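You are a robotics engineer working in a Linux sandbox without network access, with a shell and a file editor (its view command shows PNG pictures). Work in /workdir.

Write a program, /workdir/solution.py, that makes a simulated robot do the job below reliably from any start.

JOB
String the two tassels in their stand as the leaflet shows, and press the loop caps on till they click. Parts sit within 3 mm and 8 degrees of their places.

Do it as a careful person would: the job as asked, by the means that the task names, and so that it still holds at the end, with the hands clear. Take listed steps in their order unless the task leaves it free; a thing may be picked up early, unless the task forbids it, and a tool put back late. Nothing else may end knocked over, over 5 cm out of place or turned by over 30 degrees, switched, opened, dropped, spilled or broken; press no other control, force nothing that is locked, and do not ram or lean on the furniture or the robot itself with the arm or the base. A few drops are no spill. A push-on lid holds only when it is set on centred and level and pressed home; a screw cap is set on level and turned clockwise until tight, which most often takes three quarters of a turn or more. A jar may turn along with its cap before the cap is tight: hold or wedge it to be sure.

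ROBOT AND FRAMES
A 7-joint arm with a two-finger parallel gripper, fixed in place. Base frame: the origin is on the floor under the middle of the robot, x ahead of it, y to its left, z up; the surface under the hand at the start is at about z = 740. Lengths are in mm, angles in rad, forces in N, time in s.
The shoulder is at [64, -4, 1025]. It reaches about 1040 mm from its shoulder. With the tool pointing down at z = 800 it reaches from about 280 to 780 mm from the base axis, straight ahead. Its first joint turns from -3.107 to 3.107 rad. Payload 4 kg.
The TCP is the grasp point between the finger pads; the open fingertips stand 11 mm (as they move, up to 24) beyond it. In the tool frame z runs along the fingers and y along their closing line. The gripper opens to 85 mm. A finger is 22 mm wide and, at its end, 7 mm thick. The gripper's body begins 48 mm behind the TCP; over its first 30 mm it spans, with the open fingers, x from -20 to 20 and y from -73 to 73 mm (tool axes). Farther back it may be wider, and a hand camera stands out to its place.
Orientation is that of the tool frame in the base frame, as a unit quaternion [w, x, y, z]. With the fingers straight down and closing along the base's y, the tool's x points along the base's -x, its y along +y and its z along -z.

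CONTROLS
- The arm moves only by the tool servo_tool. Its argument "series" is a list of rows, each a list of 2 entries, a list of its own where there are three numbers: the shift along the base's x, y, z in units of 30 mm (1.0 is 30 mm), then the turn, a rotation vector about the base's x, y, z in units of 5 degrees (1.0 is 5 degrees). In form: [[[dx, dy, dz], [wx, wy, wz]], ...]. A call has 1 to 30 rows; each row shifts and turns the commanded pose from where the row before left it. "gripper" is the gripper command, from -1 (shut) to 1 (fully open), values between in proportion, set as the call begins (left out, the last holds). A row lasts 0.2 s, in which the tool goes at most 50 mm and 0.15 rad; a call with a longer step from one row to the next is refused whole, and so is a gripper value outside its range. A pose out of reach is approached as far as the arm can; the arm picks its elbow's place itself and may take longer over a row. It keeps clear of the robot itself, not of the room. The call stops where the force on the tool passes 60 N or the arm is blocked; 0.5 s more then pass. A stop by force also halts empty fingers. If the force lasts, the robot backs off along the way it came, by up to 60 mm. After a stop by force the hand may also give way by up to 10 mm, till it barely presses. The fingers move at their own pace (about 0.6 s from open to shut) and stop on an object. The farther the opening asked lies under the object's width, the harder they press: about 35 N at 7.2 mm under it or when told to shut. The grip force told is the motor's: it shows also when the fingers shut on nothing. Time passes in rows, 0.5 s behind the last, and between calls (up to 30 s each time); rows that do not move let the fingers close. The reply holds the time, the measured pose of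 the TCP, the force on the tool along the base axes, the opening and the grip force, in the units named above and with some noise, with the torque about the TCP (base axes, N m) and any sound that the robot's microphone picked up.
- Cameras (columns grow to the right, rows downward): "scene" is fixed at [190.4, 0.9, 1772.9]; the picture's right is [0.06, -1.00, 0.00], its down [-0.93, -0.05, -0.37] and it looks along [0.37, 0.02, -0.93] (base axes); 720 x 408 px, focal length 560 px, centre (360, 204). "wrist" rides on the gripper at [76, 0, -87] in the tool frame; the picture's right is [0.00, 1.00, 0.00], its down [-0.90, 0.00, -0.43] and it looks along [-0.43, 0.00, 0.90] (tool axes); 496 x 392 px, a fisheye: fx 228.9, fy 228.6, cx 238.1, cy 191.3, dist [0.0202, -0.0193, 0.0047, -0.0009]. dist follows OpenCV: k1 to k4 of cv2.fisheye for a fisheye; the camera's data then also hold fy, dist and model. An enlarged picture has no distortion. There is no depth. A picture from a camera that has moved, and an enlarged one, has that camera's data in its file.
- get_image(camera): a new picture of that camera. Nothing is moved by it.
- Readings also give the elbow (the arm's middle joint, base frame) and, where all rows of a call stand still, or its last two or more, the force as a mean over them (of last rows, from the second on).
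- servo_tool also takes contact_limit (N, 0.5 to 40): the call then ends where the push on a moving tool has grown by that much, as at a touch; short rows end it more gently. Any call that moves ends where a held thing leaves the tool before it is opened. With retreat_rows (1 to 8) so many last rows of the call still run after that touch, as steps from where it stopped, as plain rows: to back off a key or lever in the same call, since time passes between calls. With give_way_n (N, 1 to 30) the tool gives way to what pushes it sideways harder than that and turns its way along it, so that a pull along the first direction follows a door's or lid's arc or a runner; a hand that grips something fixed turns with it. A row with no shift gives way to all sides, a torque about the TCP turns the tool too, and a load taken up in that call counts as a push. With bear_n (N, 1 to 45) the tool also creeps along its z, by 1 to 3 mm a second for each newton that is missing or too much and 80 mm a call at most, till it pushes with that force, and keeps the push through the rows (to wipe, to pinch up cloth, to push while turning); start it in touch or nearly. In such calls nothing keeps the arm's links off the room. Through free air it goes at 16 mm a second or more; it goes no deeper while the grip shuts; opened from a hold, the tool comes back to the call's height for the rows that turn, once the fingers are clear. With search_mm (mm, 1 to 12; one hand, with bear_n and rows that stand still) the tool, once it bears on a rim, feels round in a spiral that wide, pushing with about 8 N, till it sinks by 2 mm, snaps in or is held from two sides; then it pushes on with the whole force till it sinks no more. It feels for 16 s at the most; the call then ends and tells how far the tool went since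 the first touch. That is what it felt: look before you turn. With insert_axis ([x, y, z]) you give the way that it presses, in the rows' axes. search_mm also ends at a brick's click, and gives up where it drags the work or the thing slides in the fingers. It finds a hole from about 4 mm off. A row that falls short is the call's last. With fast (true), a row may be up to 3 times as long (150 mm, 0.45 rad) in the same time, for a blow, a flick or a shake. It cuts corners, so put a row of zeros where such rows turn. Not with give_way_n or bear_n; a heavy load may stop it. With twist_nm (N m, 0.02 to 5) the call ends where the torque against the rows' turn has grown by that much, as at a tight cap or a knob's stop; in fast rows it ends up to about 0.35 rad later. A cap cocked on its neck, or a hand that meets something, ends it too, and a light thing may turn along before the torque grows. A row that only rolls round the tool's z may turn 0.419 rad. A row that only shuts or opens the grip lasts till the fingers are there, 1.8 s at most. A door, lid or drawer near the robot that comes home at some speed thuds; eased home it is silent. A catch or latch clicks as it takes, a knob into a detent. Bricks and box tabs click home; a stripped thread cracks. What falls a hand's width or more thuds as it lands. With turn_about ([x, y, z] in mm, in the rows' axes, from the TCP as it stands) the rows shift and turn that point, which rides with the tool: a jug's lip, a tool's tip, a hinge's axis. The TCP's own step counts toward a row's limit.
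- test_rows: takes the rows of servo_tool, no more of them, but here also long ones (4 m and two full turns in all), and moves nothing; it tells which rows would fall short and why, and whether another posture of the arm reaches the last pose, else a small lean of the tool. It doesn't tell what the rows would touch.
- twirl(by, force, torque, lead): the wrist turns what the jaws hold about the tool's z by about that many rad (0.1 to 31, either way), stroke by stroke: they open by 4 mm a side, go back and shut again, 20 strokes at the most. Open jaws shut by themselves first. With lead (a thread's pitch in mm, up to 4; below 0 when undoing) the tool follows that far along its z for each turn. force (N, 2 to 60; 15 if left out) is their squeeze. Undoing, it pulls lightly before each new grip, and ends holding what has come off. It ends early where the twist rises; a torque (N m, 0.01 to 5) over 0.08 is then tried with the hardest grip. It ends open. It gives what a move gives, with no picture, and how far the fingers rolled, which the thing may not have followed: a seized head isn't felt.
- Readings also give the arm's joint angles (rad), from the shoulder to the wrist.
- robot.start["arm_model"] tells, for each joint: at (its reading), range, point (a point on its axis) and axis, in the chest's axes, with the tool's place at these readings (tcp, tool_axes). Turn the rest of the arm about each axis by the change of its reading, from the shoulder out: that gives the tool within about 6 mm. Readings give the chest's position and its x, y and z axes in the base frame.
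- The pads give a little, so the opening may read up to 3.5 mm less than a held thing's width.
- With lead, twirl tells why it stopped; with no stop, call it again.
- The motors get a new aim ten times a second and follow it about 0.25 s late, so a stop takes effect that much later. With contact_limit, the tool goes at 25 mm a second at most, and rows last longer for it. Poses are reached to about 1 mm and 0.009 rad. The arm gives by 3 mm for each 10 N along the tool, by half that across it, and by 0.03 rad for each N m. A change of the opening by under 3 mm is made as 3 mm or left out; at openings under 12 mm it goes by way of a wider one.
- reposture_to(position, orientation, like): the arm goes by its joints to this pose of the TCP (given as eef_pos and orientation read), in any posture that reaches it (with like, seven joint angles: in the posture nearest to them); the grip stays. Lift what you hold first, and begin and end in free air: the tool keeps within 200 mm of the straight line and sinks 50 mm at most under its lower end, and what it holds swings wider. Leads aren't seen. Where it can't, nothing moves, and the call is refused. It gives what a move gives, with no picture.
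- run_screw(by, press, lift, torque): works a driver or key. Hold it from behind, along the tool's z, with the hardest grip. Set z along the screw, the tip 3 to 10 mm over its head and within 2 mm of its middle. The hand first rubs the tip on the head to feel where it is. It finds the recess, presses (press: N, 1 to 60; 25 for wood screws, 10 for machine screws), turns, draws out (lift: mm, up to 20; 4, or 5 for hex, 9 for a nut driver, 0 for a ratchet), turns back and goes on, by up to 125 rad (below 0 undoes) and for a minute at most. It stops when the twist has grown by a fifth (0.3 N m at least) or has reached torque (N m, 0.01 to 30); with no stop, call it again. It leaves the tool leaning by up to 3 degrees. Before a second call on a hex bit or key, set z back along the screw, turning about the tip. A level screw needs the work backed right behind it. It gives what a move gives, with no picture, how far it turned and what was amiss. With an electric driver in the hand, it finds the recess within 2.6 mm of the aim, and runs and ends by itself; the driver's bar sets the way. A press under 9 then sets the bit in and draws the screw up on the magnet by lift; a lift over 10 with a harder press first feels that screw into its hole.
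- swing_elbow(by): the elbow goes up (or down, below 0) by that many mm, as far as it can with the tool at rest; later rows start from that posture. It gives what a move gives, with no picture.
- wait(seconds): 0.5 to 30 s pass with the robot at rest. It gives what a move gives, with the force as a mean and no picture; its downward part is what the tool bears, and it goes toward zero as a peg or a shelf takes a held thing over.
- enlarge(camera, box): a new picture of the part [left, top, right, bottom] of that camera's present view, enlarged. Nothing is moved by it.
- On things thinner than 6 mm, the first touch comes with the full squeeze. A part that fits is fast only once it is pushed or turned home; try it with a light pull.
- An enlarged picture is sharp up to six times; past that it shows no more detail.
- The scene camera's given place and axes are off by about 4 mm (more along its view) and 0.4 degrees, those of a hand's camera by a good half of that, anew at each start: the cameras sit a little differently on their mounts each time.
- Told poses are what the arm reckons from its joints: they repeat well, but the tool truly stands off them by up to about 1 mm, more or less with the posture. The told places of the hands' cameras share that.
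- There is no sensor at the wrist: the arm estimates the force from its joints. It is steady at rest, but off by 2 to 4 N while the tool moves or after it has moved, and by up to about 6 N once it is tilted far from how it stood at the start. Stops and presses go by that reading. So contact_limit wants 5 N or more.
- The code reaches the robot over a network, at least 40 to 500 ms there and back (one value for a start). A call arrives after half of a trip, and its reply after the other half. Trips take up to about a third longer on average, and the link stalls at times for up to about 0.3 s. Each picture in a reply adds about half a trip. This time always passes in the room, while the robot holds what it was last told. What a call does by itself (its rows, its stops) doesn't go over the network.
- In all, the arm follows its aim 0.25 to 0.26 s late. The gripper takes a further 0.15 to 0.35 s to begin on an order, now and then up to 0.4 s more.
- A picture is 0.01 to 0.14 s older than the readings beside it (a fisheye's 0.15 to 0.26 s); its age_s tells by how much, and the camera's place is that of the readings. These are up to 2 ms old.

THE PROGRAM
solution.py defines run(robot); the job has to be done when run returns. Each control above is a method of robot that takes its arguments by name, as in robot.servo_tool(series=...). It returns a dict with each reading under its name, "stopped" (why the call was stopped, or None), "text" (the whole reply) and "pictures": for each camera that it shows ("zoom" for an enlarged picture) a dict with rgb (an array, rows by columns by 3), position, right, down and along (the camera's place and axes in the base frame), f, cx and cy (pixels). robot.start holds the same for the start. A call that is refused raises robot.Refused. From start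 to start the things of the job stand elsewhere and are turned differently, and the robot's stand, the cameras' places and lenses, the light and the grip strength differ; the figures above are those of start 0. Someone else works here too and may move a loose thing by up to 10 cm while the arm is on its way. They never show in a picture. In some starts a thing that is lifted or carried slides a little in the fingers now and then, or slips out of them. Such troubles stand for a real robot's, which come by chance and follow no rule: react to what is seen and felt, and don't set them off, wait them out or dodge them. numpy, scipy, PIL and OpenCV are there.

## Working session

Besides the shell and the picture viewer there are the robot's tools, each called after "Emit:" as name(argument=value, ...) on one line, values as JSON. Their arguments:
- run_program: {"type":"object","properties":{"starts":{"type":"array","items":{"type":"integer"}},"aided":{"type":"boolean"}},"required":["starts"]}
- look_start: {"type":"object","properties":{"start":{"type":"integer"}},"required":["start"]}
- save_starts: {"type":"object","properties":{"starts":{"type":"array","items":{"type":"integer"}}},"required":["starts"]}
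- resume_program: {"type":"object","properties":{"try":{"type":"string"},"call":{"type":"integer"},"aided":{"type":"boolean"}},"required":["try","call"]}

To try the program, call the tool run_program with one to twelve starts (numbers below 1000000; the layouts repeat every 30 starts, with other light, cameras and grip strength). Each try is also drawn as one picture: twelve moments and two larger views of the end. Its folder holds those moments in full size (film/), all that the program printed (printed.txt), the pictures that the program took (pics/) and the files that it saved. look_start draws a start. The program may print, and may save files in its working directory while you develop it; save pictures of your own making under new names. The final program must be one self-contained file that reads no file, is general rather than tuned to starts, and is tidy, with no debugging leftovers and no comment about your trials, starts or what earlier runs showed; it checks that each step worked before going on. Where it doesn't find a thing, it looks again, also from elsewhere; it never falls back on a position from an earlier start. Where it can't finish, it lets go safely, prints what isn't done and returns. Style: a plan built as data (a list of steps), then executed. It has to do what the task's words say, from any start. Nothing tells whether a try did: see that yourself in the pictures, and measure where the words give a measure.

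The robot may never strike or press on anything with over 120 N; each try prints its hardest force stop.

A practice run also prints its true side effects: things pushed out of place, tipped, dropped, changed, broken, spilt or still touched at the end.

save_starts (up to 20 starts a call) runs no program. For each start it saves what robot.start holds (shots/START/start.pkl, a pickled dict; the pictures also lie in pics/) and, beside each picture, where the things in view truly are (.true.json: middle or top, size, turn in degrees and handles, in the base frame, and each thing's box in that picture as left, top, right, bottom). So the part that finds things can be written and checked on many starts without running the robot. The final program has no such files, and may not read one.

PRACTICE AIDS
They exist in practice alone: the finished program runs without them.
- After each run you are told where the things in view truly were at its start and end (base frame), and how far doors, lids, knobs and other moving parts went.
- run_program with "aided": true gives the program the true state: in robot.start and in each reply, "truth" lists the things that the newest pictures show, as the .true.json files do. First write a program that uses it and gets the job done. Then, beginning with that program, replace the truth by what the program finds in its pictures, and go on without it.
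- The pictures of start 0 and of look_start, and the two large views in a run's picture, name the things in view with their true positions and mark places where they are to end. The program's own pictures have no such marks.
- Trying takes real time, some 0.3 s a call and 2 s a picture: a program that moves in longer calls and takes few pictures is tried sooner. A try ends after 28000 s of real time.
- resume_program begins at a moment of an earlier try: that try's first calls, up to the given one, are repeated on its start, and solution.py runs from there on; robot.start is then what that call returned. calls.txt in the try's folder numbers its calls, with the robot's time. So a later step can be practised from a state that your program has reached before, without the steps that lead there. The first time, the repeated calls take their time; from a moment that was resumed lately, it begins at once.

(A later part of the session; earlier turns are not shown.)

View /workdir/a.png

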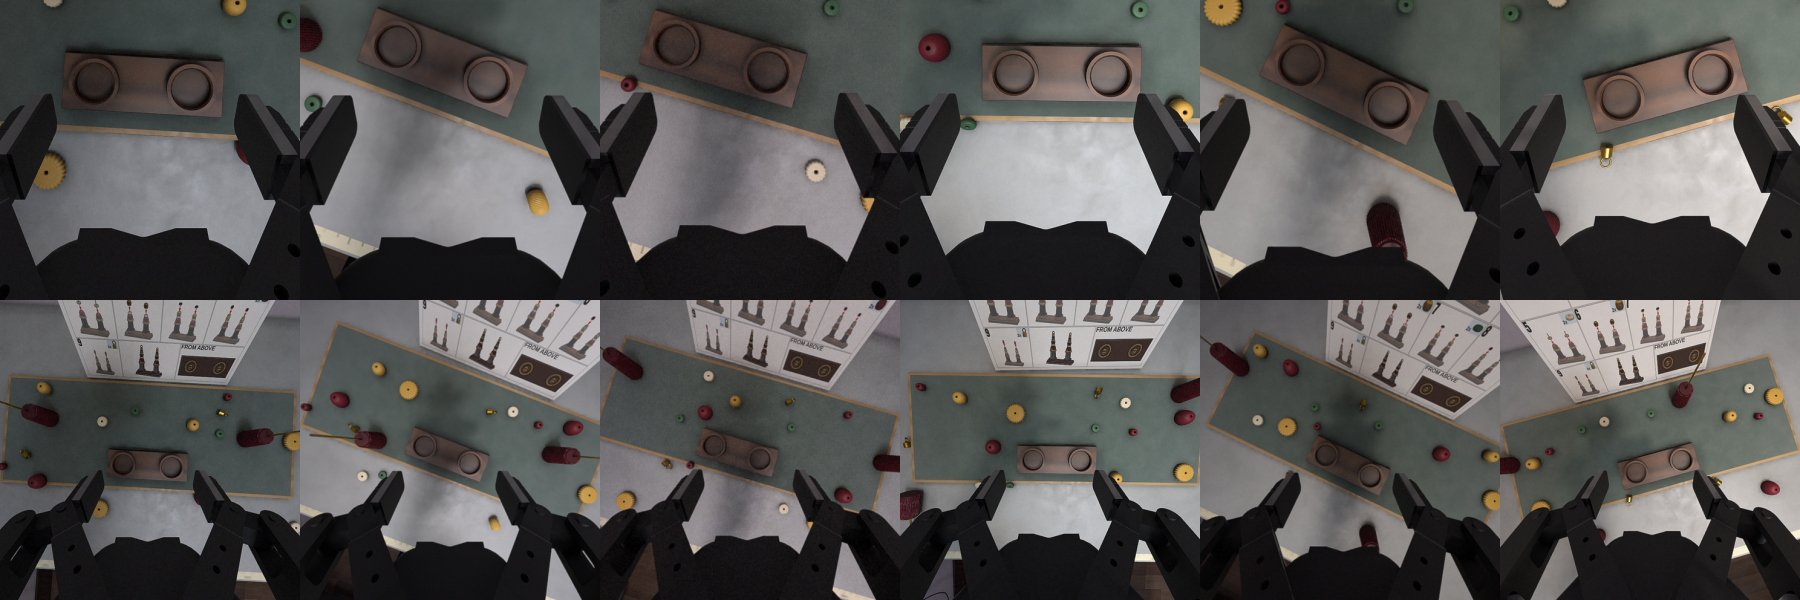

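```bash
cd /workdir && ls -la . src dev runs && cat src/p1_base.py
```

```text
.:
total 10680
drwxr-xr-x  8 agent agent    4096 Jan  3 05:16 .
drwxr-xr-x 22 root  root     4096 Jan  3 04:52 ..
-rw-r--r--  1 agent agent 1429211 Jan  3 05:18 a.png
-rw-r--r--  1 agent agent 1430841 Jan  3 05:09 b.png
drwxr-xr-x  2 agent agent    4096 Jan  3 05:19 dev
drwxr-xr-x  2 agent agent    4096 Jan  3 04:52 pics
drwxr-xr-x 14 agent agent    4096 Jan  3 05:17 runs
-rw-r--r--  1 agent agent 3985153 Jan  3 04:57 sheet0.png
-rw-r--r--  1 agent agent 4032132 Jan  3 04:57 sheet1.png
drwxr-xr-x 22 agent agent    4096 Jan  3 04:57 shots
-rw-r--r--  1 agent agent   16948 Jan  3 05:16 solution.py
drwxr-xr-x  2 agent agent    4096 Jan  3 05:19 src
drwxr-xr-x  3 agent agent    4096 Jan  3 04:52 start0

dev:
total 52
drwxr-xr-x 2 agent agent 4096 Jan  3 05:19 .
drwxr-xr-x 8 agent agent 4096 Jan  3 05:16 ..
-rw-r--r-- 1 agent agent 1348 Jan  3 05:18 c1.py
-rw-r--r-- 1 agent agent 1109 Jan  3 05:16 collect.py
-rw-r--r-- 1 agent agent 1037 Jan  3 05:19 data.py
-rw-r--r-- 1 agent agent 4364 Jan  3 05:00 lib0.py
-rw-r--r-- 1 agent agent 1538 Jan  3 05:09 m1.py
-rw-r--r-- 1 agent agent 2441 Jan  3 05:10 m2.py
-rw-r--r-- 1 agent agent 3855 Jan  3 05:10 m3.py
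-rw-r--r-- 1 agent agent 1792 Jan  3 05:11 m4.py
-rw-r--r-- 1 agent agent 1162 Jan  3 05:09 sheet.py
-rw-r--r-- 1 agent agent 1402 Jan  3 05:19 t1.py

runs:
total 56
drwxr-xr-x 14 agent agent 4096 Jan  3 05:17 .
drwxr-xr-x  8 agent agent 4096 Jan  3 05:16 ..
drwxr-xr-x  3 agent agent 4096 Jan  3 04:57 002_start1
drwxr-xr-x  4 agent agent 4096 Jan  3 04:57 003_start1
drwxr-xr-x  4 agent agent 4096 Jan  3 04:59 004_start13
drwxr-xr-x  4 agent agent 4096 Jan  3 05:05 005_start1
drwxr-xr-x  4 agent agent 4096 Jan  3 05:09 006_start1
drwxr-xr-x  4 agent agent 4096 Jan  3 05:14 007_start1
drwxr-xr-x  4 agent agent 4096 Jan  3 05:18 008_start14
drwxr-xr-x  4 agent agent 4096 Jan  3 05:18 008_start17
drwxr-xr-x  4 agent agent 4096 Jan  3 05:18 008_start3
drwxr-xr-x  4 agent agent 4096 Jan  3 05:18 008_start4
drwxr-xr-x  4 agent agent 4096 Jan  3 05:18 008_start5
drwxr-xr-x  4 agent agent 4096 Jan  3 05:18 008_start9

src:
total 48
drwxr-xr-x 2 agent agent  4096 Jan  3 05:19 .
drwxr-xr-x 8 agent agent  4096 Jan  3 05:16 ..
-rw-r--r-- 1 agent agent  6649 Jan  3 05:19 p1_base.py
-rw-r--r-- 1 agent agent 17868 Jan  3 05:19 p2_vision.py
-rw-r--r-- 1 agent agent  9191 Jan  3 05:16 p3_arm.py
"""String two tie-back tassels in their stand and press the loop caps on.

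Things are found by colour in the wrist camera's pictures and measured by fitting their outlines.
The hand holds a part at a slant, so that the stem passes in front of the gripper's body.
Lengths are in mm, forces in N and angles in degrees, except for joint angles (rad).
"""
from dataclasses import dataclass
from functools import cached_property
from itertools import product

import cv2
import numpy as np
from scipy.ndimage import gaussian_filter1d
from scipy.spatial.transform import Rotation

UP = np.array([0.0, 0.0, 1.0])


class Setback(Exception):
    """An attempt at a step went wrong; the step can be tried afresh."""


# ---------------------------------------------------------------- geometry

@dataclass(frozen=True, eq=False)
class Pose:
    """A frame: its axes as columns, and its origin."""
    axes: np.ndarray
    at: np.ndarray

    def __call__(self, points):
        return np.asarray(points, float) @ self.axes.T + self.at

    def __matmul__(self, other):
        return Pose(self.axes @ other.axes, self(other.at))

    def local(self, points):
        return (np.asarray(points, float) - self.at) @ self.axes

    def inverse(self):
        return Pose(self.axes.T, -self.at @ self.axes)

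    def moved(self, shift):
        return Pose(self.axes, self.at + shift)

    @property
    def z(self):
        return self.axes[:, 2]


def unit(vectors):
    return vectors / (np.linalg.norm(vectors, axis=-1, keepdims=True) + 1e-12)


def ramp(values, low, high):
    return np.clip((values - low) / (high - low), 0.0, 1.0)


def wrapped(angle, period=360.0):
    return (angle + period / 2) % period - period / 2


def heading(vector):
    return np.degrees(np.arctan2(vector[1], vector[0]))


def angle_between(a, b):
    return np.degrees(np.arccos(np.clip(unit(a) @ unit(b), -1.0, 1.0)))


def turn(order, angles):
    return Rotation.from_euler(order, angles, degrees=True).as_matrix()


def axes_along(z):
    """The base axes, tipped the shortest way onto a new z."""
    return turn("ZYZ", [heading(z), angle_between(z, UP), -heading(z)])


def hand_axes(azimuth, slant, roll=0.0):
    """Tool axes with the camera's side toward azimuth and the fingers slanted that way."""
    return turn("ZXY", [azimuth, roll, -slant]) @ np.diag([1.0, -1.0, -1.0])


def hand_angles(axes):
    """The inverse of hand_axes."""
    azimuth, roll, pitch = Rotation.from_matrix(axes * [1, -1, -1]).as_euler("ZXY", degrees=True)
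    return np.array([azimuth, -pitch, roll])


def ring(radius, z, count):
    angles = np.linspace(0, 2 * np.pi, count, endpoint=False)
    return np.column_stack([radius * np.cos(angles), radius * np.sin(angles), np.full(count, z)])


def lathe(profile, count):
    return np.vstack([ring(radius, z, count) for radius, z in profile])


def rectangle(half, z, spacing):
    """Points round a rectangle, anticlockwise."""
    corners = np.array([(1, 1), (-1, 1), (-1, -1), (1, -1), (1, 1)]) * half
    sides = [np.linspace(a, b, int(np.linalg.norm(b - a) / spacing), endpoint=False)
             for a, b in zip(corners, corners[1:])]
    return np.pad(np.vstack(sides), ((0, 0), (0, 1)), constant_values=z)


def extent(profile, cosines):
    """How far a turned shape reaches along directions that have these cosines to its axis."""
    cosines = np.clip(cosines, -1.0, 1.0)[..., None]
    return (profile[:, 1] * cosines + profile[:, 0] * np.sqrt(1 - cosines ** 2)).max(axis=-1)


# ---------------------------------------------------------------- the kit

@dataclass(frozen=True, eq=False)
class Kind:
    """A sort of part. Its frame lies in the middle of its foot, with z along its hole."""
    name: str
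    colour: str
    profile: np.ndarray         # (radius, z) from foot to top
    waist: float                # the z at which it is gripped
    reversible: bool = False
    roughness: float = 0.0      # how far its ribs stand out of the profile

    @property
    def height(self):
        return self.profile[-1, 1]

    @property
    def middle(self):
        return UP * self.height / 2

    @property
    def width(self):
        return 2 * np.interp(self.waist, self.profile[:, 1], self.profile[:, 0])


def bead(name, colour, height, radii, roughness=0.0):
    """A part that is the same either way up, from its radii between waist and end."""
    levels = np.array([0.0, 0.3, 0.55, 0.75, 0.9, 1.0])
    profile = np.column_stack([np.r_[radii[:0:-1], radii], np.r_[1 - levels[:0:-1], 1 + levels] * height / 2])
    return Kind(name, colour, profile, height / 2, True, roughness)


SKIRT = Kind("tassel skirt", "red", np.array([(25.0, 0), (20.6, 66.5), (17.5, 70)]), 52.0, roughness=0.4)
RUFF = bead("ruff", "yellow", 13, [26.0, 25.8, 25.3, 24.3, 22.2, 18.0], roughness=1.0)
BELL = Kind("bell mould", "red", np.array([(20.0, 0), (20.9, 2.9), (21.1, 7.1), (20.3, 12.9), (18.6, 18.6),
                                           (15.9, 22.9), (13.4, 25.7), (11.3, 27.5), (6.0, 29)]), 7.0)
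COLLAR = bead("collar", "cream", 9, [15.0, 14.9, 14.6, 14.2, 13.3, 11.0], roughness=0.6)
BALL = bead("ball mould", "yellow", 27, [15.9, 15.55, 14.45, 12.95, 10.6, 6.0])
DISC = bead("disc bead", "green", 9, [12.25, 12.15, 11.85, 11.35, 10.7, 9.0])
SMALL = bead("small bead", "red", 16, [10.35, 10.15, 9.55, 8.8, 7.6, 5.0])
CAP = Kind("loop cap", "yellow", np.array([(8.2, 0), (8.2, 13), (3.5, 17)]), 10.5)
KINDS = (SKIRT, RUFF, BELL, COLLAR, BALL, DISC, SMALL, CAP)     # in the leaflet's order

BORE, CHAMFER = 2.75, 1.0
STEM_RADIUS, STEM_TOP = 2.0, 183.8
LOOP_Z, LOOP_RADIUS, LOOP_WIRE = 23.0, 6.7, 1.2

TABLE_Z, MAT_Z = 740.0, 749.0
MAT_HALF = np.array([158.0, 425.0])     # the mat's x points away from the robot
MAT_BORDER = 8.0
STAND_HALF = np.array([39.0, 111.0])
STAND_PLATE, STAND_TOP = 20.0, 38.0
SOCKET_Y = (65.0, -65.0)
SOCKET_RADII = (28.0, 32.7)
LEAFLET = np.array([(160.0, 225.0, -9.0), (160.0, -225.0, -9.0), (335.0, -225.0, 240.0), (335.0, 225.0, 240.0)])


def stem_profile(start):
    """The skirt's stem from a height upward."""
    return np.array([(STEM_RADIUS, start), (STEM_RADIUS, STEM_TOP - 2.4), (0.8, STEM_TOP)])


def loop_line(count):
    """The middle of the wire of a cap's loop, which lies in the cap's y-z plane."""
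    return ring(LOOP_RADIUS, 0.0, count)[:, [2, 0, 1]] + LOOP_Z * UP


def seat_height(kind):
    """The height of a strung part's foot over the skirt's foot."""
    return sum(below.height for below in KINDS[:KINDS.index(kind)])


@dataclass(eq=False)
class Part:
    kind: Kind
    pose: Pose

    @property
    def middle(self):
        return self.pose(self.kind.middle)
```

```bash
cd /workdir && cat src/p2_vision.py
```

```text
# ---------------------------------------------------------------- pictures

# How well a pixel matches a material, from its log ratios red/green and green/blue.
COLOURS = {
    "red": lambda rg, gb: ramp(rg, 0.10, 0.22) * ramp(-gb, -0.03, 0.01),
    "yellow": lambda rg, gb: ramp(gb, 0.31, 0.43) * ramp(gb - rg, 0.10, 0.20) * ramp(rg, -0.02, 0.08),
    "cream": lambda rg, gb: ramp(-abs(gb - 0.14), -0.10, -0.06) * ramp(-abs(rg - 0.055), -0.09, -0.045),
    "green": lambda rg, gb: ramp(gb - rg, 0.21, 0.31) * ramp(-rg, 0.06, 0.14),
    "walnut": lambda rg, gb: ramp(rg, 0.06, 0.14) * ramp(gb, -0.02, 0.02) * ramp(rg - gb, -0.05, 0.01),
    "felt": lambda rg, gb: ramp(-rg, 0.03, 0.07) * ramp(gb - rg, 0.06, 0.11),
}


class View:
    """A picture without distortion, and the camera that took it."""

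    def __init__(self, picture, mount=None, cast=0.0):
        told = Pose(np.column_stack([picture[key] for key in ("right", "down", "along")]),
                    np.asarray(picture["position"], float))
        self.camera = told @ mount if mount else told
        self.f = picture["f"]
        self.centre = np.array([picture["cx"], picture["cy"]]) - 0.5
        self.rgb = cv2.GaussianBlur(np.asarray(picture["rgb"], np.float32), (0, 0), 0.7)
        self.log = (np.log(cv2.GaussianBlur(self.rgb, (0, 0), 0.7) + 8) - cast).astype(np.float32)
        self.size = np.array(self.rgb.shape[1::-1])

    def project(self, points):
        local = self.camera.local(points)
        return self.centre + self.f * local[..., :2] / np.maximum(local[..., 2:], 1.0)

    def ray(self, pixels):
        plane = (np.asarray(pixels, float) - self.centre) / self.f
        return unit(plane @ self.camera.axes[:, :2].T + self.camera.z)

    def on_level(self, pixels, z):
        rays = self.ray(pixels)
        return self.camera.at + rays * (z - self.camera.at[2]) / np.minimum(rays[..., 2:], -0.05)

    def scale(self, points):
        """Pixels to a millimetre."""
        return self.f / np.maximum(self.camera.local(points)[..., 2], 1.0)

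    def shows(self, points, margin=3):
        pixels = self.project(points)
        return np.all((pixels > margin) & (pixels < self.size - 1 - margin), axis=-1)

    def colour_cast(self):
        """The tint of the brightest areas, which are the grey table and the leaflet."""
        pixels = self.log.reshape(-1, 3)
        bright = pixels[pixels.mean(axis=1) >= np.percentile(pixels.mean(axis=1), 75)]
        return np.median(bright - bright.mean(axis=1, keepdims=True), axis=0)

    def cover(self, solids):
        """The pixels that convex solids take up."""
        mask = np.zeros(self.rgb.shape[:2], np.uint8)
        for points in solids:
            pixels = np.clip(self.project(points), -2e4, 2e4).astype(np.int32)
            cv2.fillConvexPoly(mask, cv2.convexHull(pixels), 1)
        return mask > 0

    def patches(self, colour, thinnest, allowed=True):
        """Outlines of the patches of a colour, largest first, less whatever is thinner than so many pixels."""
        mask = ((likeness(self.log, colour) > 0.5) & allowed).astype(np.uint8)
        outlines, _ = cv2.findContours(mask, cv2.RETR_LIST, cv2.CHAIN_APPROX_SIMPLE)
        for outline in outlines:
            if cv2.contourArea(outline) < 16 * thinnest ** 2:
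                cv2.drawContours(mask, [outline], -1, 1, -1)
        brush = cv2.getStructuringElement(cv2.MORPH_ELLIPSE, (int(thinnest) | 1,) * 2)
        outlines, _ = cv2.findContours(cv2.morphologyEx(mask, cv2.MORPH_OPEN, brush),
                                       cv2.RETR_EXTERNAL, cv2.CHAIN_APPROX_NONE)
        return [outline[:, 0] for outline in sorted(outlines, key=cv2.contourArea, reverse=True)]

    def find_edges(self, pixels, normals, reach, colour):
        """For each pixel, how far along its normal the likeliest edge lies, and how clear that is (0 to 1)."""
        steps = np.arange(-np.ceil(reach) - 3, np.ceil(reach) + 3.1, 0.25)
        grid = pixels[:, None] + steps[:, None] * normals[:, None]
        rgb = sample(self.rgb, grid)
        contrast = rgb @ np.array([[1, 0, 0.15], [-1, 1, 0.15], [0, -1, 0.15]]) / (rgb.mean((1, 2), keepdims=True) + 15)
        score = 4 * np.linalg.norm(gaussian_filter1d(contrast, 3, axis=1, order=1), axis=2)[:, 10:-10]
        if colour:
            inside = likeness(sample(self.log, grid), colour)
            score *= 0.1 + np.maximum(inside[:, :-20] - inside[:, 20:], 0)
        steps = steps[10:-10]
        peaks = np.pad((score[:, 1:-1] >= score[:, :-2]) & (score[:, 1:-1] >= score[:, 2:]), ((0, 0), (1, 1)))
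        best = (score * peaks * np.exp(-0.5 * (steps / reach) ** 2)).argmax(axis=1)
        return steps[best], ramp((score * peaks)[np.arange(len(best)), best], 0.004, 0.016)


def sample(image, pixels):
    grid = pixels.reshape(len(pixels), -1, 2).astype(np.float32)
    values = cv2.remap(image, grid, None, cv2.INTER_LINEAR, borderMode=cv2.BORDER_REPLICATE)
    return values.reshape(*pixels.shape[:-1], 3)


def likeness(log, colour):
    return COLOURS[colour](log[..., 0] - log[..., 1], log[..., 1] - log[..., 2])


# ---------------------------------------------------------------- fitting shapes to edges

@dataclass
class Edges:
    """Points of a shape that should lie on edges in a picture, and the edges' normals there."""
    points: np.ndarray
    normals: np.ndarray
    colour: str = None          # what lies on the inner side, if that is known
    roughness: float = 0.0
    room: float = np.inf        # how far to search without meeting the shape's next edge

    def where(self, keep):
        return Edges(self.points[keep], self.normals[keep], self.colour, self.roughness, self.room)


def curve_edges(view, points, tangents=None, **traits):
    """Edges along a curve in space, which is closed unless its tangents are given."""
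    if tangents is None:
        tangents = np.roll(points, -1, axis=0) - np.roll(points, 1, axis=0)
    along = unit(view.project(points + 0.1 * unit(tangents)) - view.project(points))
    return Edges(points, along[:, ::-1] * [1, -1], **traits)


def outline_edges(view, solid, count, **traits):
    """Edges round the outline of a convex solid."""
    corners = solid[cv2.convexHull(view.project(solid).astype(np.float32), returnPoints=False)[:, 0]]
    corners = np.vstack([corners, corners[:1]])
    run = np.r_[0, np.cumsum(np.linalg.norm(np.diff(view.project(corners), axis=0), axis=1))]
    stops = np.linspace(0, run[-1], count, endpoint=False)
    return curve_edges(view, np.column_stack([np.interp(stops, run, c) for c in corners.T]), **traits)


def overlaps(view, points, solid, margin=0.0):
    """Which points fall within the outline of a convex solid, grown by a margin."""
    hull = cv2.convexHull(view.project(solid).astype(np.float32))
    depths = [cv2.pointPolygonTest(hull, (float(u), float(v)), True) for u, v in view.project(points)]
    return np.array(depths) > -margin * view.scale(points)


def hole_edges(kind, pose, view):
    """The rim of a bead's hole, and the gap through which one sees along it."""
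    facing = unit(view.camera.at - pose(kind.middle)) @ pose.z
    if abs(facing) < 0.5:
        return []
    end, inward = (kind.height, -CHAMFER) if facing > 0 else (0.0, CHAMFER)
    rim, near, far = (pose(ring(radius, z, 24)) for radius, z in
                      ((BORE + CHAMFER, end), (BORE, end + inward), (BORE, kind.height - end - inward)))
    return [curve_edges(view, rim, room=0.45),
            curve_edges(view, near, room=0.8).where(overlaps(view, near, rim)),
            curve_edges(view, far, room=0.5).where(overlaps(view, far, near))]


def cap_edges(pose, view):
    body, wire = pose(lathe(CAP.profile, 60)), pose(loop_line(30))
    outline = outline_edges(view, body, 90, colour=CAP.colour)
    edges = [outline.where(pose.local(outline.points)[:, 2] < CAP.height - 1)]
    tangents = np.roll(wire, -1, axis=0) - np.roll(wire, 1, axis=0)
    sideways = unit(np.cross(tangents, wire - view.camera.at))
    for side in (1, -1):
        flank = curve_edges(view, wire + side * LOOP_WIRE * sideways, side * tangents, colour=CAP.colour, room=2.0)
        edges.append(flank.where(~overlaps(view, flank.points, body, 0.5)))
    return edges


def part_edges(kind, pose, view):
    if kind is CAP:
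        return cap_edges(pose, view)
    body = pose(lathe(kind.profile, 60))
    edges = [outline_edges(view, body, 130, colour=kind.colour, roughness=kind.roughness)]
    if kind is SKIRT:
        return edges + [outline_edges(view, pose(lathe(stem_profile(kind.height), 16)), 60, colour="yellow")]
    return edges + hole_edges(kind, pose, view)


def fit(pose, views, edges_of, reaches, slack, pivot=(0, 0, 0)):
    """Moves a shape till its edges lie on those in the pictures.

    reaches: how far to search, round by round. slack: how far off the given pose may be, as shifts
    along and turns about the base axes. Returns the pose and the share of the first edges that match.
    """
    slack = np.r_[np.broadcast_to(slack[0], 3), np.radians(np.broadcast_to(slack[1], 3))]
    total, match = np.zeros(6), 0.0
    for reach in reaches:
        centre, found = pose(pivot), []
        for view in views:
            for rank, edges in enumerate(edges_of(pose, view)):
                edges = edges.where(view.shows(edges.points))
                if len(edges.points) == 0:
                    continue
                pixels, scale = view.project(edges.points), view.scale(edges.points)
                span = max(1.5, min(reach + edges.roughness, edges.room) * np.median(scale))
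                offsets, clarity = view.find_edges(pixels, edges.normals, span, edges.colour)
                rays = view.ray(pixels + offsets[:, None] * edges.normals)
                planes = unit(np.cross(edges.normals[:, ::-1] * [-1, 1] @ view.camera.axes[:, :2].T, rays))
                gaps = np.sum(planes * (view.camera.at - edges.points), axis=1)
                found.append(np.column_stack([planes, np.cross(edges.points - centre, planes), gaps, clarity,
                                              0.08 + 0.5 / scale + edges.roughness, np.full(len(gaps), rank == 0)]))
        if not found:
            return pose, 0.0
        found = np.vstack(found)
        slopes, (gaps, clarity, noise, first) = found[:, :6], found[:, 6:].T
        step = np.zeros(6)
        for leeway in reach * np.array([0.7, 0.5, 0.35, 0.25, 0.15]):
            weights = 0.2 * clarity / noise ** 2 / (1 + ((gaps - slopes @ step) / (1.5 * noise + leeway)) ** 2) ** 2
            step = np.linalg.solve((slopes.T * weights) @ slopes + np.diag(slack ** -2.0),
                                   (slopes.T * weights) @ gaps - total / slack ** 2)
        total += step
        twist = Rotation.from_rotvec(step[3:]).as_matrix()
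        pose = Pose(twist @ pose.axes, centre + step[:3] + twist @ (pose.at - centre))
        match = np.sum(first * clarity * (np.abs(gaps - slopes @ step) < 2 * noise + 0.15)) / max(first.sum(), 1)
    return pose, match


# ---------------------------------------------------------------- recognising parts

def directions(count):
    """Directions spread evenly over a sphere, the first one straight up."""
    z, angles = np.linspace(1, -1, count), np.arange(count) * np.pi * (3 - np.sqrt(5))
    return np.column_stack([np.sqrt(1 - z ** 2) * np.cos(angles), np.sqrt(1 - z ** 2) * np.sin(angles), z])


def match_outlines(kind, sightings, axes, guess, slack):
    """For each trial axis, the middle at which a part best fills its outlines, and the misfit that is left."""
    profile = np.vstack([kind.profile, [(5.5, 27.0), (2.0, 31.0)]]) if kind is CAP else kind.profile
    planes, offsets, around = [], [], ring(1.0, 0.0, 48)[:, :2]
    for view, outline in sightings:
        touching = view.ray(outline[(outline @ around.T).argmax(axis=0)])
        planes.append(unit(np.cross(around[:, ::-1] * [-1, 1] @ view.camera.axes[:, :2].T, touching)))
        offsets.append(planes[-1] @ (view.camera.at - guess))
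    planes = np.vstack(planes)
    gaps = np.concatenate(offsets) - extent(profile - [0, kind.height / 2], axes @ planes.T) - 0.6 * kind.roughness
    stiffness = (3.0 / slack) ** 2
    shifts = np.linalg.solve(planes.T @ planes + stiffness * np.eye(3), planes.T @ gaps.T).T
    misfit = np.sum((gaps - shifts @ planes.T) ** 2, axis=1) + stiffness * np.sum(shifts ** 2, axis=1)
    return guess + shifts, np.sqrt(misfit / len(planes))


def hole_evidence(kind, view, middles, axes):
    """For each trial pose of a bead, how much the place where its hole would show looks like a hole."""
    facing = np.sum(unit(view.camera.at - middles) * axes, axis=1, keepdims=True)
    across = unit(np.cross(axes, [0.6, 0.8, 0.01]))
    circle = np.einsum("kc,cjd->jkd", ring(1.0, 0.0, 12)[:, :2], np.array([across, np.cross(axes, across)]))

    def colours(radius, depth):
        centres = middles + np.sign(facing) * axes * (kind.height / 2 - depth)
        return sample(view.log, view.project(centres[:, None] + radius * circle))

    contrast = np.abs(colours(BORE - 0.8, CHAMFER) - colours(BORE + 1.7, 0.0)).mean(axis=2)
    return (np.sqrt(np.percentile(contrast, 25, axis=1)) - 0.25) * ramp(np.abs(facing[:, 0]), 0.25, 0.45)


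def turned_to_loop(pose, views):
    """A cap's pose, turned about its axis till the loop lies where the pictures show brass."""
    trials = [pose @ Pose(turn("Z", roll), np.zeros(3)) for roll in range(0, 180, 6)]
    return max(trials, key=lambda trial: sum(
        likeness(sample(view.log, view.project(trial(loop_line(40)))), CAP.colour).sum() for view in views))


def refine(part, views, reaches, slack):
    pose, match = fit(part.pose, views, lambda pose, view: part_edges(part.kind, pose, view),
                      reaches, slack, part.kind.middle)
    return Part(part.kind, pose), match


def recognise(kind, views, guess, hidden=()):
    """A part whose middle is near a guess, lying any way round, and how well it matches."""
    sightings = []
    for view in views:
        spot = tuple(view.project(guess).tolist())
        patches = [patch for patch in view.patches(kind.colour, (1.0 if kind is CAP else 4.0) * view.scale(guess),
                                                   ~view.cover(hidden))
                   if cv2.contourArea(patch) > 0.35 * kind.width * kind.height * view.scale(guess) ** 2]
        if patches:
            sightings.append((view, max(patches, key=lambda patch: cv2.pointPolygonTest(patch, spot, True))))
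    if not sightings:
        return None, 0.0
    axes = directions(1500)
    middles, misfit = match_outlines(kind, sightings, axes, guess, 60.0)
    cost = misfit.copy()
    if kind not in (SKIRT, CAP):
        cost -= np.mean([hole_evidence(kind, view, middles, axes) for view in views], axis=0)
    best = cost.argmin()
    pose = Pose(axes_along(axes[best]), middles[best] - axes[best] * kind.height / 2)
    if kind is CAP:
        pose = turned_to_loop(pose, views)
    return refine(Part(kind, pose), views, (12, 6, 3, 1.5, 1) if kind is SKIRT else (2.5, 1.5, 1, 0.7), (15.0, 15.0))


def spot_parts(view, level, hidden):
    """The parts that a wide picture shows, roughly placed, each with its misfit."""
    allowed, axes, found = ~view.cover(hidden), directions(120), []
    scale = view.f / (view.camera.at[2] - MAT_Z)
    for colour, thinnest in (("red", 6), ("yellow", 6), ("cream", 9), ("green", 6)):
        for patch in view.patches(colour, thinnest * scale, allowed):
            if patch.min() < 2 or np.any(patch.max(axis=0) > view.size - 3) or cv2.contourArea(patch) < 110 * scale ** 2:
                continue
            trials = []
            for kind in (kind for kind in KINDS if kind.colour == colour):
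                ground = level(view.on_level(patch.mean(axis=0), MAT_Z + kind.height / 2))
                guess = view.on_level(patch.mean(axis=0), ground + kind.height / 2)
                middles, misfit = match_outlines(kind, [(view, patch)], axes, guess, 8.0)
                best = (misfit + 0.3 * (axes[:, 2] < 1)).argmin()
                pose = Pose(axes_along(axes[best]), middles[best] - axes[best] * kind.height / 2)
                trials.append((misfit[best], Part(kind, pose)))
            misfit, part = min(trials, key=lambda trial: trial[0])
            if misfit < 3.5:
                found.append((misfit, part))
    return found


# ---------------------------------------------------------------- the hand's shape

def fingertip(opening):
    """How far the fingertips stand beyond the TCP: they swing out on an arc as they shut."""
    return np.sqrt(57.5 ** 2 - (opening / 2 - 5.65) ** 2) - 33.0


def finger_edges(opening, pose, view):
    """The outline of the finger pads as the wrist camera sees them."""
    inner, outer, tip = opening / 2, opening / 2 + 6.6, fingertip(opening)
    lines = [((11, outer, tip - 9), (11, outer, tip - 4)), ((-11, inner, tip - 30), (-11, inner, tip - 7)),
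             ((-5, inner, tip), (5, inner, tip)), ((9.6, inner + 1, tip - 1.4), (9.6, outer - 1, tip - 1.4))]
    ends = np.array([np.array(line) * [1, side, 1] for line in lines for side in (1, -1)])
    points = np.linspace(ends[:, 0], ends[:, 1], 12).reshape(-1, 3)
    return [curve_edges(view, pose(points), np.tile(ends[:, 1] - ends[:, 0], (12, 1)) @ pose.axes.T)]


def camera_mount(view, tool, opening):
    """How the camera sits off its told place, from where the fingers show, and how well they match."""
    trials = [fit(tool.moved(view.camera.axes @ (right, down, 0.0)), [view],
                  lambda pose, view: finger_edges(opening, pose, view), (3, 2, 1, 0.5, 0.5), (6.0, 0.1),
                  tool.local(view.camera.at)) for right, down in product((0, -3, 3), repeat=2)]
    seen, match = max(trials, key=lambda trial: trial[1])
    return view.camera.inverse() @ tool @ seen.inverse() @ view.camera, match
```

```bash
cd /workdir && cat src/p3_arm.py; cat dev/data.py dev/sheet.py dev/t1.py dev/collect.py
```

```text
# ---------------------------------------------------------------- the arm

CRUISE_Z = 1015.0       # an empty hand with its TCP at this height clears everything on the table
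UPPER_ARM, FOREARM, HAND_LENGTH = 420.8, 314.3, 309.5
WRIST_REACH = (275.0, 724.0)
WIDE_OPEN = 85.0
CAMERA = Pose(np.array([[0, -0.9029, -0.4298], [1, 0, 0], [0, -0.4298, 0.9029]]), np.array([75.6, -0.5, -87.5]))
STILL = [[0.0, 0.0, 0.0], [0.0, 0.0, 0.0]]


class Arm:
    """Moves the tool by poses and takes pictures with its camera."""

    def __init__(self, robot):
        self.robot = robot
        first_joint = robot.start["arm_model"]["point"][0]
        self.shoulder = np.array(robot.start["chest position"]) + [first_joint[0], first_joint[1], 0.0]
        self.lens = robot.start["pictures"]["wrist"]
        self.mount = Pose(np.eye(3), np.zeros(3))       # the true camera in the frame of the told one
        self.cast = np.zeros(3, np.float32)
        self.note(robot.start)
        self.aim = self.pose

    def note(self, reply):
        self.reply = reply
        w, x, y, z = reply["orientation"]
        self.pose = Pose(Rotation.from_quat([x, y, z, w]).as_matrix(), np.array(reply["eef_pos"], float))

    def wrist(self, pose):
        return pose.at - HAND_LENGTH * pose.z - self.shoulder

    def posture(self, pose):
        """Joint angles with the elbow up that reach a pose, or None."""
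        wrist = self.wrist(pose)
        distance, outward = np.linalg.norm(wrist), np.hypot(*wrist[:2])
        if not WRIST_REACH[0] < distance < WRIST_REACH[1] or outward < 200:
            return None
        elbow = np.arccos((distance ** 2 - UPPER_ARM ** 2 - FOREARM ** 2) / (2 * UPPER_ARM * FOREARM))
        swing = np.arctan2(wrist[1], wrist[0])
        lean = np.arctan2(outward, wrist[2]) - np.arctan2(FOREARM * np.sin(elbow), UPPER_ARM + FOREARM * np.cos(elbow))
        hand = Rotation.from_euler("ZY", [swing, lean + elbow]).as_matrix().T @ pose.axes * [-1, -1, 1]
        options = [(-np.arctan2(s * hand[1, 2], s * hand[0, 2]), s * np.arccos(np.clip(hand[2, 2], -1, 1)),
                    -np.arctan2(s * hand[2, 1], -s * hand[2, 0])) for s in (1, -1)]
        options = [q for q in options if np.all(np.abs(q) < (2.95, 1.97, 2.95))]
        if not options:
            return None
        return np.r_[swing, lean, 0.0, elbow, min(options, key=lambda q: abs(q[0]) + abs(q[2]))]

    def above(self, pose, height):
        """A pose raised to a height, and drawn in if that takes it out of reach."""
        raised = pose.moved(UP * max(0.0, height - pose.at[2]))
        wrist = self.wrist(raised)
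        excess = np.hypot(*wrist[:2]) - np.sqrt((WRIST_REACH[1] - 8) ** 2 - wrist[2] ** 2)
        return raised.moved(-max(0.0, excess) * unit(wrist * [1, 1, 0]))

    def rows(self, path):
        return [[((b.at - a.at) / 30).tolist(),
                 (Rotation.from_matrix(b.axes @ a.axes.T).as_rotvec(degrees=True) / 5).tolist()]
                for a, b in zip([self.aim, *path], path)]

    def can_follow(self, path):
        stride = -(-len(path) // 30)
        return "fall short" not in self.robot.test_rows(series=self.rows(path[::-stride][::-1]))["text"]

    def follow(self, path, **options):
        """Goes through the poses, one a row. True if nothing stopped it."""
        for first in range(0, len(path), 30):
            piece, start = path[first:first + 30], self.aim
            self.note(self.robot.servo_tool(series=self.rows(piece), **options))
            self.aim = piece[-1]
            if self.reply["stopped"] or np.linalg.norm(self.pose.at - self.aim.at) > 25:
                way = unit(self.aim.at - start.at)
                reached = start.moved(way * (way @ (self.pose.at - start.at)))
                self.aim = reached if "contact_limit" in options else self.pose
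                return False
        return True

    def line(self, goal, step=40.0):
        twist = Rotation.from_matrix(goal.axes @ self.aim.axes.T).as_rotvec()
        shift = goal.at - self.aim.at
        count = int(np.ceil(max(np.linalg.norm(shift) / step, np.linalg.norm(twist) / 0.12, 1)))
        return [Pose(Rotation.from_rotvec(twist * share).as_matrix() @ self.aim.axes, self.aim.at + shift * share)
                for share in np.arange(1, count + 1) / count]

    def arc(self, goal):
        """A path that swings the wrist round the shoulder and never winds the hand past its stop."""
        def polar(pose):
            wrist, (azimuth, slant, roll) = self.wrist(pose), hand_angles(pose.axes)
            bearing = heading(wrist)
            return np.array([bearing, np.hypot(*wrist[:2]), pose.at[2], wrapped(azimuth - bearing), slant, roll])

        def cartesian(bearing, outward, height, azimuth, slant, roll):
            axes = hand_axes(bearing + azimuth, slant, roll)
            at = self.shoulder + turn("Z", bearing)[:, 0] * outward + HAND_LENGTH * axes[:, 2]
            return Pose(axes, np.r_[at[:2], height])

        count = 1
        while True:
            path = [cartesian(*values) for values in np.linspace(polar(self.aim), polar(goal), count + 1)[1:]]
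            longest = (np.linalg.norm(self.rows(path), axis=2) / (1.4, 1.5)).max()
            if longest <= 1:
                return path
            count = int(count * longest) + 1

    def go(self, goal, step=40.0):
        """A straight move through free air."""
        if not self.follow(self.line(goal, step)):
            raise Setback(f"a move was cut short ({self.reply['stopped']})")

    def feel(self, shift, step, limit):
        """A straight move that ends at a touch. True if it went all the way."""
        return self.follow(self.line(self.aim.moved(shift), step), contact_limit=limit)

    def settle(self, goal, tolerance=0.4):
        """Goes to a nearby pose and trims what the joints' coarse steps leave over."""
        self.go(goal, 15.0)
        for _ in range(5):
            error = goal.at - self.pose.at
            if np.linalg.norm(error * [1, 1, 0.5]) < tolerance:
                break
            self.go(self.aim.moved(np.clip(0.75 * error, -2, 2)))

    def rise(self, height=CRUISE_Z):
        if self.aim.at[2] < height - 2:
            self.go(self.above(self.aim, height))

    def reposture(self, goal):
        """Goes to a pose by the joints, into the elbow-up posture. True if that was possible."""
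        x, y, z, w = Rotation.from_matrix(goal.axes).as_quat().tolist()
        joints = self.posture(goal)
        if joints is None:
            return False
        try:
            self.note(self.robot.reposture_to(position=goal.at.tolist(), orientation=[w, x, y, z],
                                              like=joints.tolist()))
        except self.robot.Refused:
            return False
        self.aim = self.pose
        return not self.reply["stopped"]

    def travel(self, goal, onward=()):
        """Crosses over the table to a high pose, in a posture from which the onward poses can be reached."""
        self.rise(goal.at[2])
        path = self.arc(goal)
        if self.can_follow([*path, *onward]):
            if not self.follow(path):
                raise Setback(f"a move was cut short ({self.reply['stopped']})")
            return
        self.rise(goal.at[2] + 70)
        if not (self.reposture(self.above(goal, goal.at[2] + 70)) and self.can_follow([goal, *onward])):
            raise Setback("the arm finds no way to a pose")
        self.go(goal)

    def outlook(self, point, aside=0.0):
        """A high pose from which the camera looks down on a point."""
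        offset = point - self.shoulder
        distance = np.hypot(*offset[:2])
        axes = hand_axes(heading(offset), np.interp(distance, (300, 550, 900), (0, 25, 50)))
        at = self.shoulder + unit(offset * [1, 1, 0]) * max(distance - 50, 230) + aside * axes[:, 1]
        return self.above(Pose(axes, np.r_[at[:2], CRUISE_Z]), CRUISE_Z)

    def overlook(self, point, aside=0.0):
        """Takes the empty hand over a point, and unwinds the arm if it has become twisted."""
        goal = self.outlook(point, aside)
        self.travel(goal)
        joints = self.reply["joint angles"]
        if abs(joints[2]) > 0.9 or abs(joints[4]) > 1.7:
            self.rise(CRUISE_Z + 70)
            self.reposture(self.aim)
            self.go(goal)

    def open_to(self, width):
        self.note(self.robot.servo_tool(series=[STILL] * 2, gripper=float(np.clip(2 * width / WIDE_OPEN - 1, -1, 1))))

    def look(self, point, radius):
        """An enlarged picture of what lies within a radius of a point."""
        x, y, z = (self.pose @ CAMERA).local(point)
        scale = self.lens["f"] * np.arctan2(np.hypot(x, y), z) / (np.hypot(x, y) + 1e-9)
        size = np.array(self.lens["rgb"].shape[1::-1])
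        half = max(size[0] / 12, self.lens["f"] * np.arctan(radius / np.linalg.norm([x, y, z])))
        centre = np.clip([self.lens["cx"] + scale * x, self.lens["cy"] + scale * y], half, size - half)
        self.note(self.robot.wait(seconds=0.5))
        reply = self.robot.enlarge(camera="wrist", box=np.r_[centre - half, centre + half].tolist())
        return View(reply["pictures"]["zoom"], self.mount, self.cast)


import pickle,glob,cv2,numpy as np,sys
sys.path.insert(0,'/workdir/dev')
from sheet import sheet
np.set_printoptions(suppress=True,linewidth=200,precision=2)
def load(run):
    L=pickle.load(open(f'/workdir/runs/{run}/log.pkl','rb'))
    for l in L:
        if 'pic' in l: l['pic']['rgb']=cv2.imdecode(l['pic']['rgb'],1)
    return L
def src(g,*parts):
    exec(compile(''.join(open(f).read() for f in sorted(glob.glob('/workdir/src/p*.py'))),'sol','exec'),g)
RUNS=[f'008_start{s}' for s in (3,4,5,9,14,17)]
def draw(g,view,edges,crop=None,gain=1.3,size=None):
    im=np.clip(view.rgb*gain,0,255).astype(np.uint8);k=1;o=np.zeros(2)
    if crop is not None:
        c,r=crop;u=view.project(c);r=r*view.scale(c);k=size/2/r;o=u-r
        im=cv2.warpAffine(im,np.array([[k,0,-o[0]*k],[0,k,-o[1]*k]]),(size,size),flags=cv2.INTER_LINEAR)
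    for e in edges:
        if len(e.points):
            for u in (view.project(e.points[::2])-o)*k:cv2.circle(im,tuple((np.clip(u,-1e4,1e4)*16).astype(int).tolist()),8,(0,255,255),-1,16,4)
    return im
import sys,pickle,cv2,numpy as np
def sheet(ims,out,cols=3,w=None,labels=None):
    H=max(i.shape[0] for i in ims);W=max(i.shape[1] for i in ims)
    rows=-(-len(ims)//cols);S=np.zeros((rows*H,cols*W,3),np.uint8)
    for k,i in enumerate(ims):
        i=np.ascontiguousarray(i).copy()
        if labels: cv2.putText(i,str(labels[k]),(3,14),0,.5,(0,255,255),1,cv2.LINE_AA)
        S[k//cols*H:k//cols*H+i.shape[0],k%cols*W:k%cols*W+i.shape[1]]=i
    if w and S.shape[1]>w:S=cv2.resize(S,None,fx=w/S.shape[1],fy=w/S.shape[1],interpolation=cv2.INTER_AREA)
    cv2.imwrite(out,S[...,::-1])
if __name__=='__main__':
    import re
    L=[l for l in pickle.load(open(sys.argv[1]+'/log.pkl','rb')) if re.match(sys.argv[2],l['tag'])]
    sheet([l['cam']['rgb'] for l in L],sys.argv[3],int(sys.argv[4]) if len(sys.argv)>4 else 3,1500,[l['tag'] for l in L])
def load_pics(run):
    import glob,json
    out=[]
    for f in sorted(glob.glob(run+'/pics/*.png')):
        c={k:(np.array(v) if isinstance(v,list) else v) for k,v in json.load(open(f[:-4]+'.json')).items()}
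        c['rgb']=cv2.imread(f)[...,::-1].copy();c['file']=f.split('/')[-1];out.append(c)
    return out
from data import *
import time
src(globals())
ims=[];lab=[]
for r in RUNS:
    L=load(r);cast=View(L[1]['pic']).colour_cast();l=L[0];tool=Pose(l['R'],l['p']);t0=time.time()
    mount,m=camera_mount(View(l['pic']),tool,l['opening']);print(r,mount.at,Rotation.from_matrix(mount.axes).as_rotvec(degrees=True),round(m,2),round(time.time()-t0,2))
    A=[l for l in L if l['tag']=='A'];B=[l for l in L if l['tag']=='B'];E=[]
    for a,b in zip(A,B):
        t=a['t'];kind=[k for k in KINDS if k.name==t['name']][0];P=np.array(t['centre']);g=P.copy()
        if kind is SKIRT:g+=[0,0,-57] if not t['tilt'] else [57,0,4]
        vs=[View(x['pic'],mount,cast) for x in(a,b)]
        part,m=recognise(kind,vs,g+[2,-2,3])
        if part is None:print('  none',t);continue
        c=part.pose(UP*(92 if kind is SKIRT else 15.8 if kind is CAP else kind.height/2));tilt=angle_between(part.pose.z,UP)
        if kind.reversible:tilt=min(tilt,180-tilt)
        e=(c-P)@turn('Z',hand_angles(a['R'])[0]);E.append([*e,tilt-t['tilt'],m])
        if np.abs(e).max()>2 or abs(tilt-t['tilt'])>4 or m<.75 or t['tilt'] not in(0,90):
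            print('  ',len(ims)//2,t['name'],e,round(tilt),t['tilt'],round(m,2))
            for v in vs:ims.append(draw(0,v,part_edges(kind,part.pose,v),(P,110 if kind is SKIRT else 32),200));lab.append(len(lab)//2)
    print(np.median(E,0),np.std(E,0))
sheet(ims[:48],'../a.png',8,1600,lab)
import pickle
class View:
    def __init__(s,pic,*a): s.pic=pic
def run(robot):
    arm=Arm(robot);T=[t for t in robot.start['truth'] if t['name']!='tassel stand'];log=[]
    def keep(v,tag,**k):
        pic=dict(v.pic);pic['rgb']=cv2.imencode('.png',pic['rgb'])[1]
        log.append(dict(tag=tag,pic=pic,R=arm.pose.axes,p=arm.pose.at,opening=arm.reply['opening'],**k));print(tag,arm.reply['joint angles'],(arm.pose.at-arm.aim.at).round(1),arm.reply['clock'],file=open('j.txt','a'))
    T.sort(key=lambda t:heading(np.array(t['centre'])-arm.shoulder))
    arm.overlook(np.mean([t['centre'] for t in T],0))
    keep(arm.look(arm.pose((0,0,0)),55),'fingers')
    keep(arm.look(arm.pose((CAMERA.at+370*CAMERA.z)),330),'over')
    for i,t in enumerate(T):
        P=np.array(t['centre'])
        arm.overlook(P,-50)
        if i%2==0:keep(arm.look(P,230),'wide',T=T)
        keep(arm.look(P,110 if t['name']=='tassel skirt' else 40),'A',t=t)
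        arm.go(arm.aim.moved(100*arm.aim.axes[:,1]))
        keep(arm.look(P,110 if t['name']=='tassel skirt' else 40),'B',t=t)
    pickle.dump(log,open('log.pkl','wb'))
```

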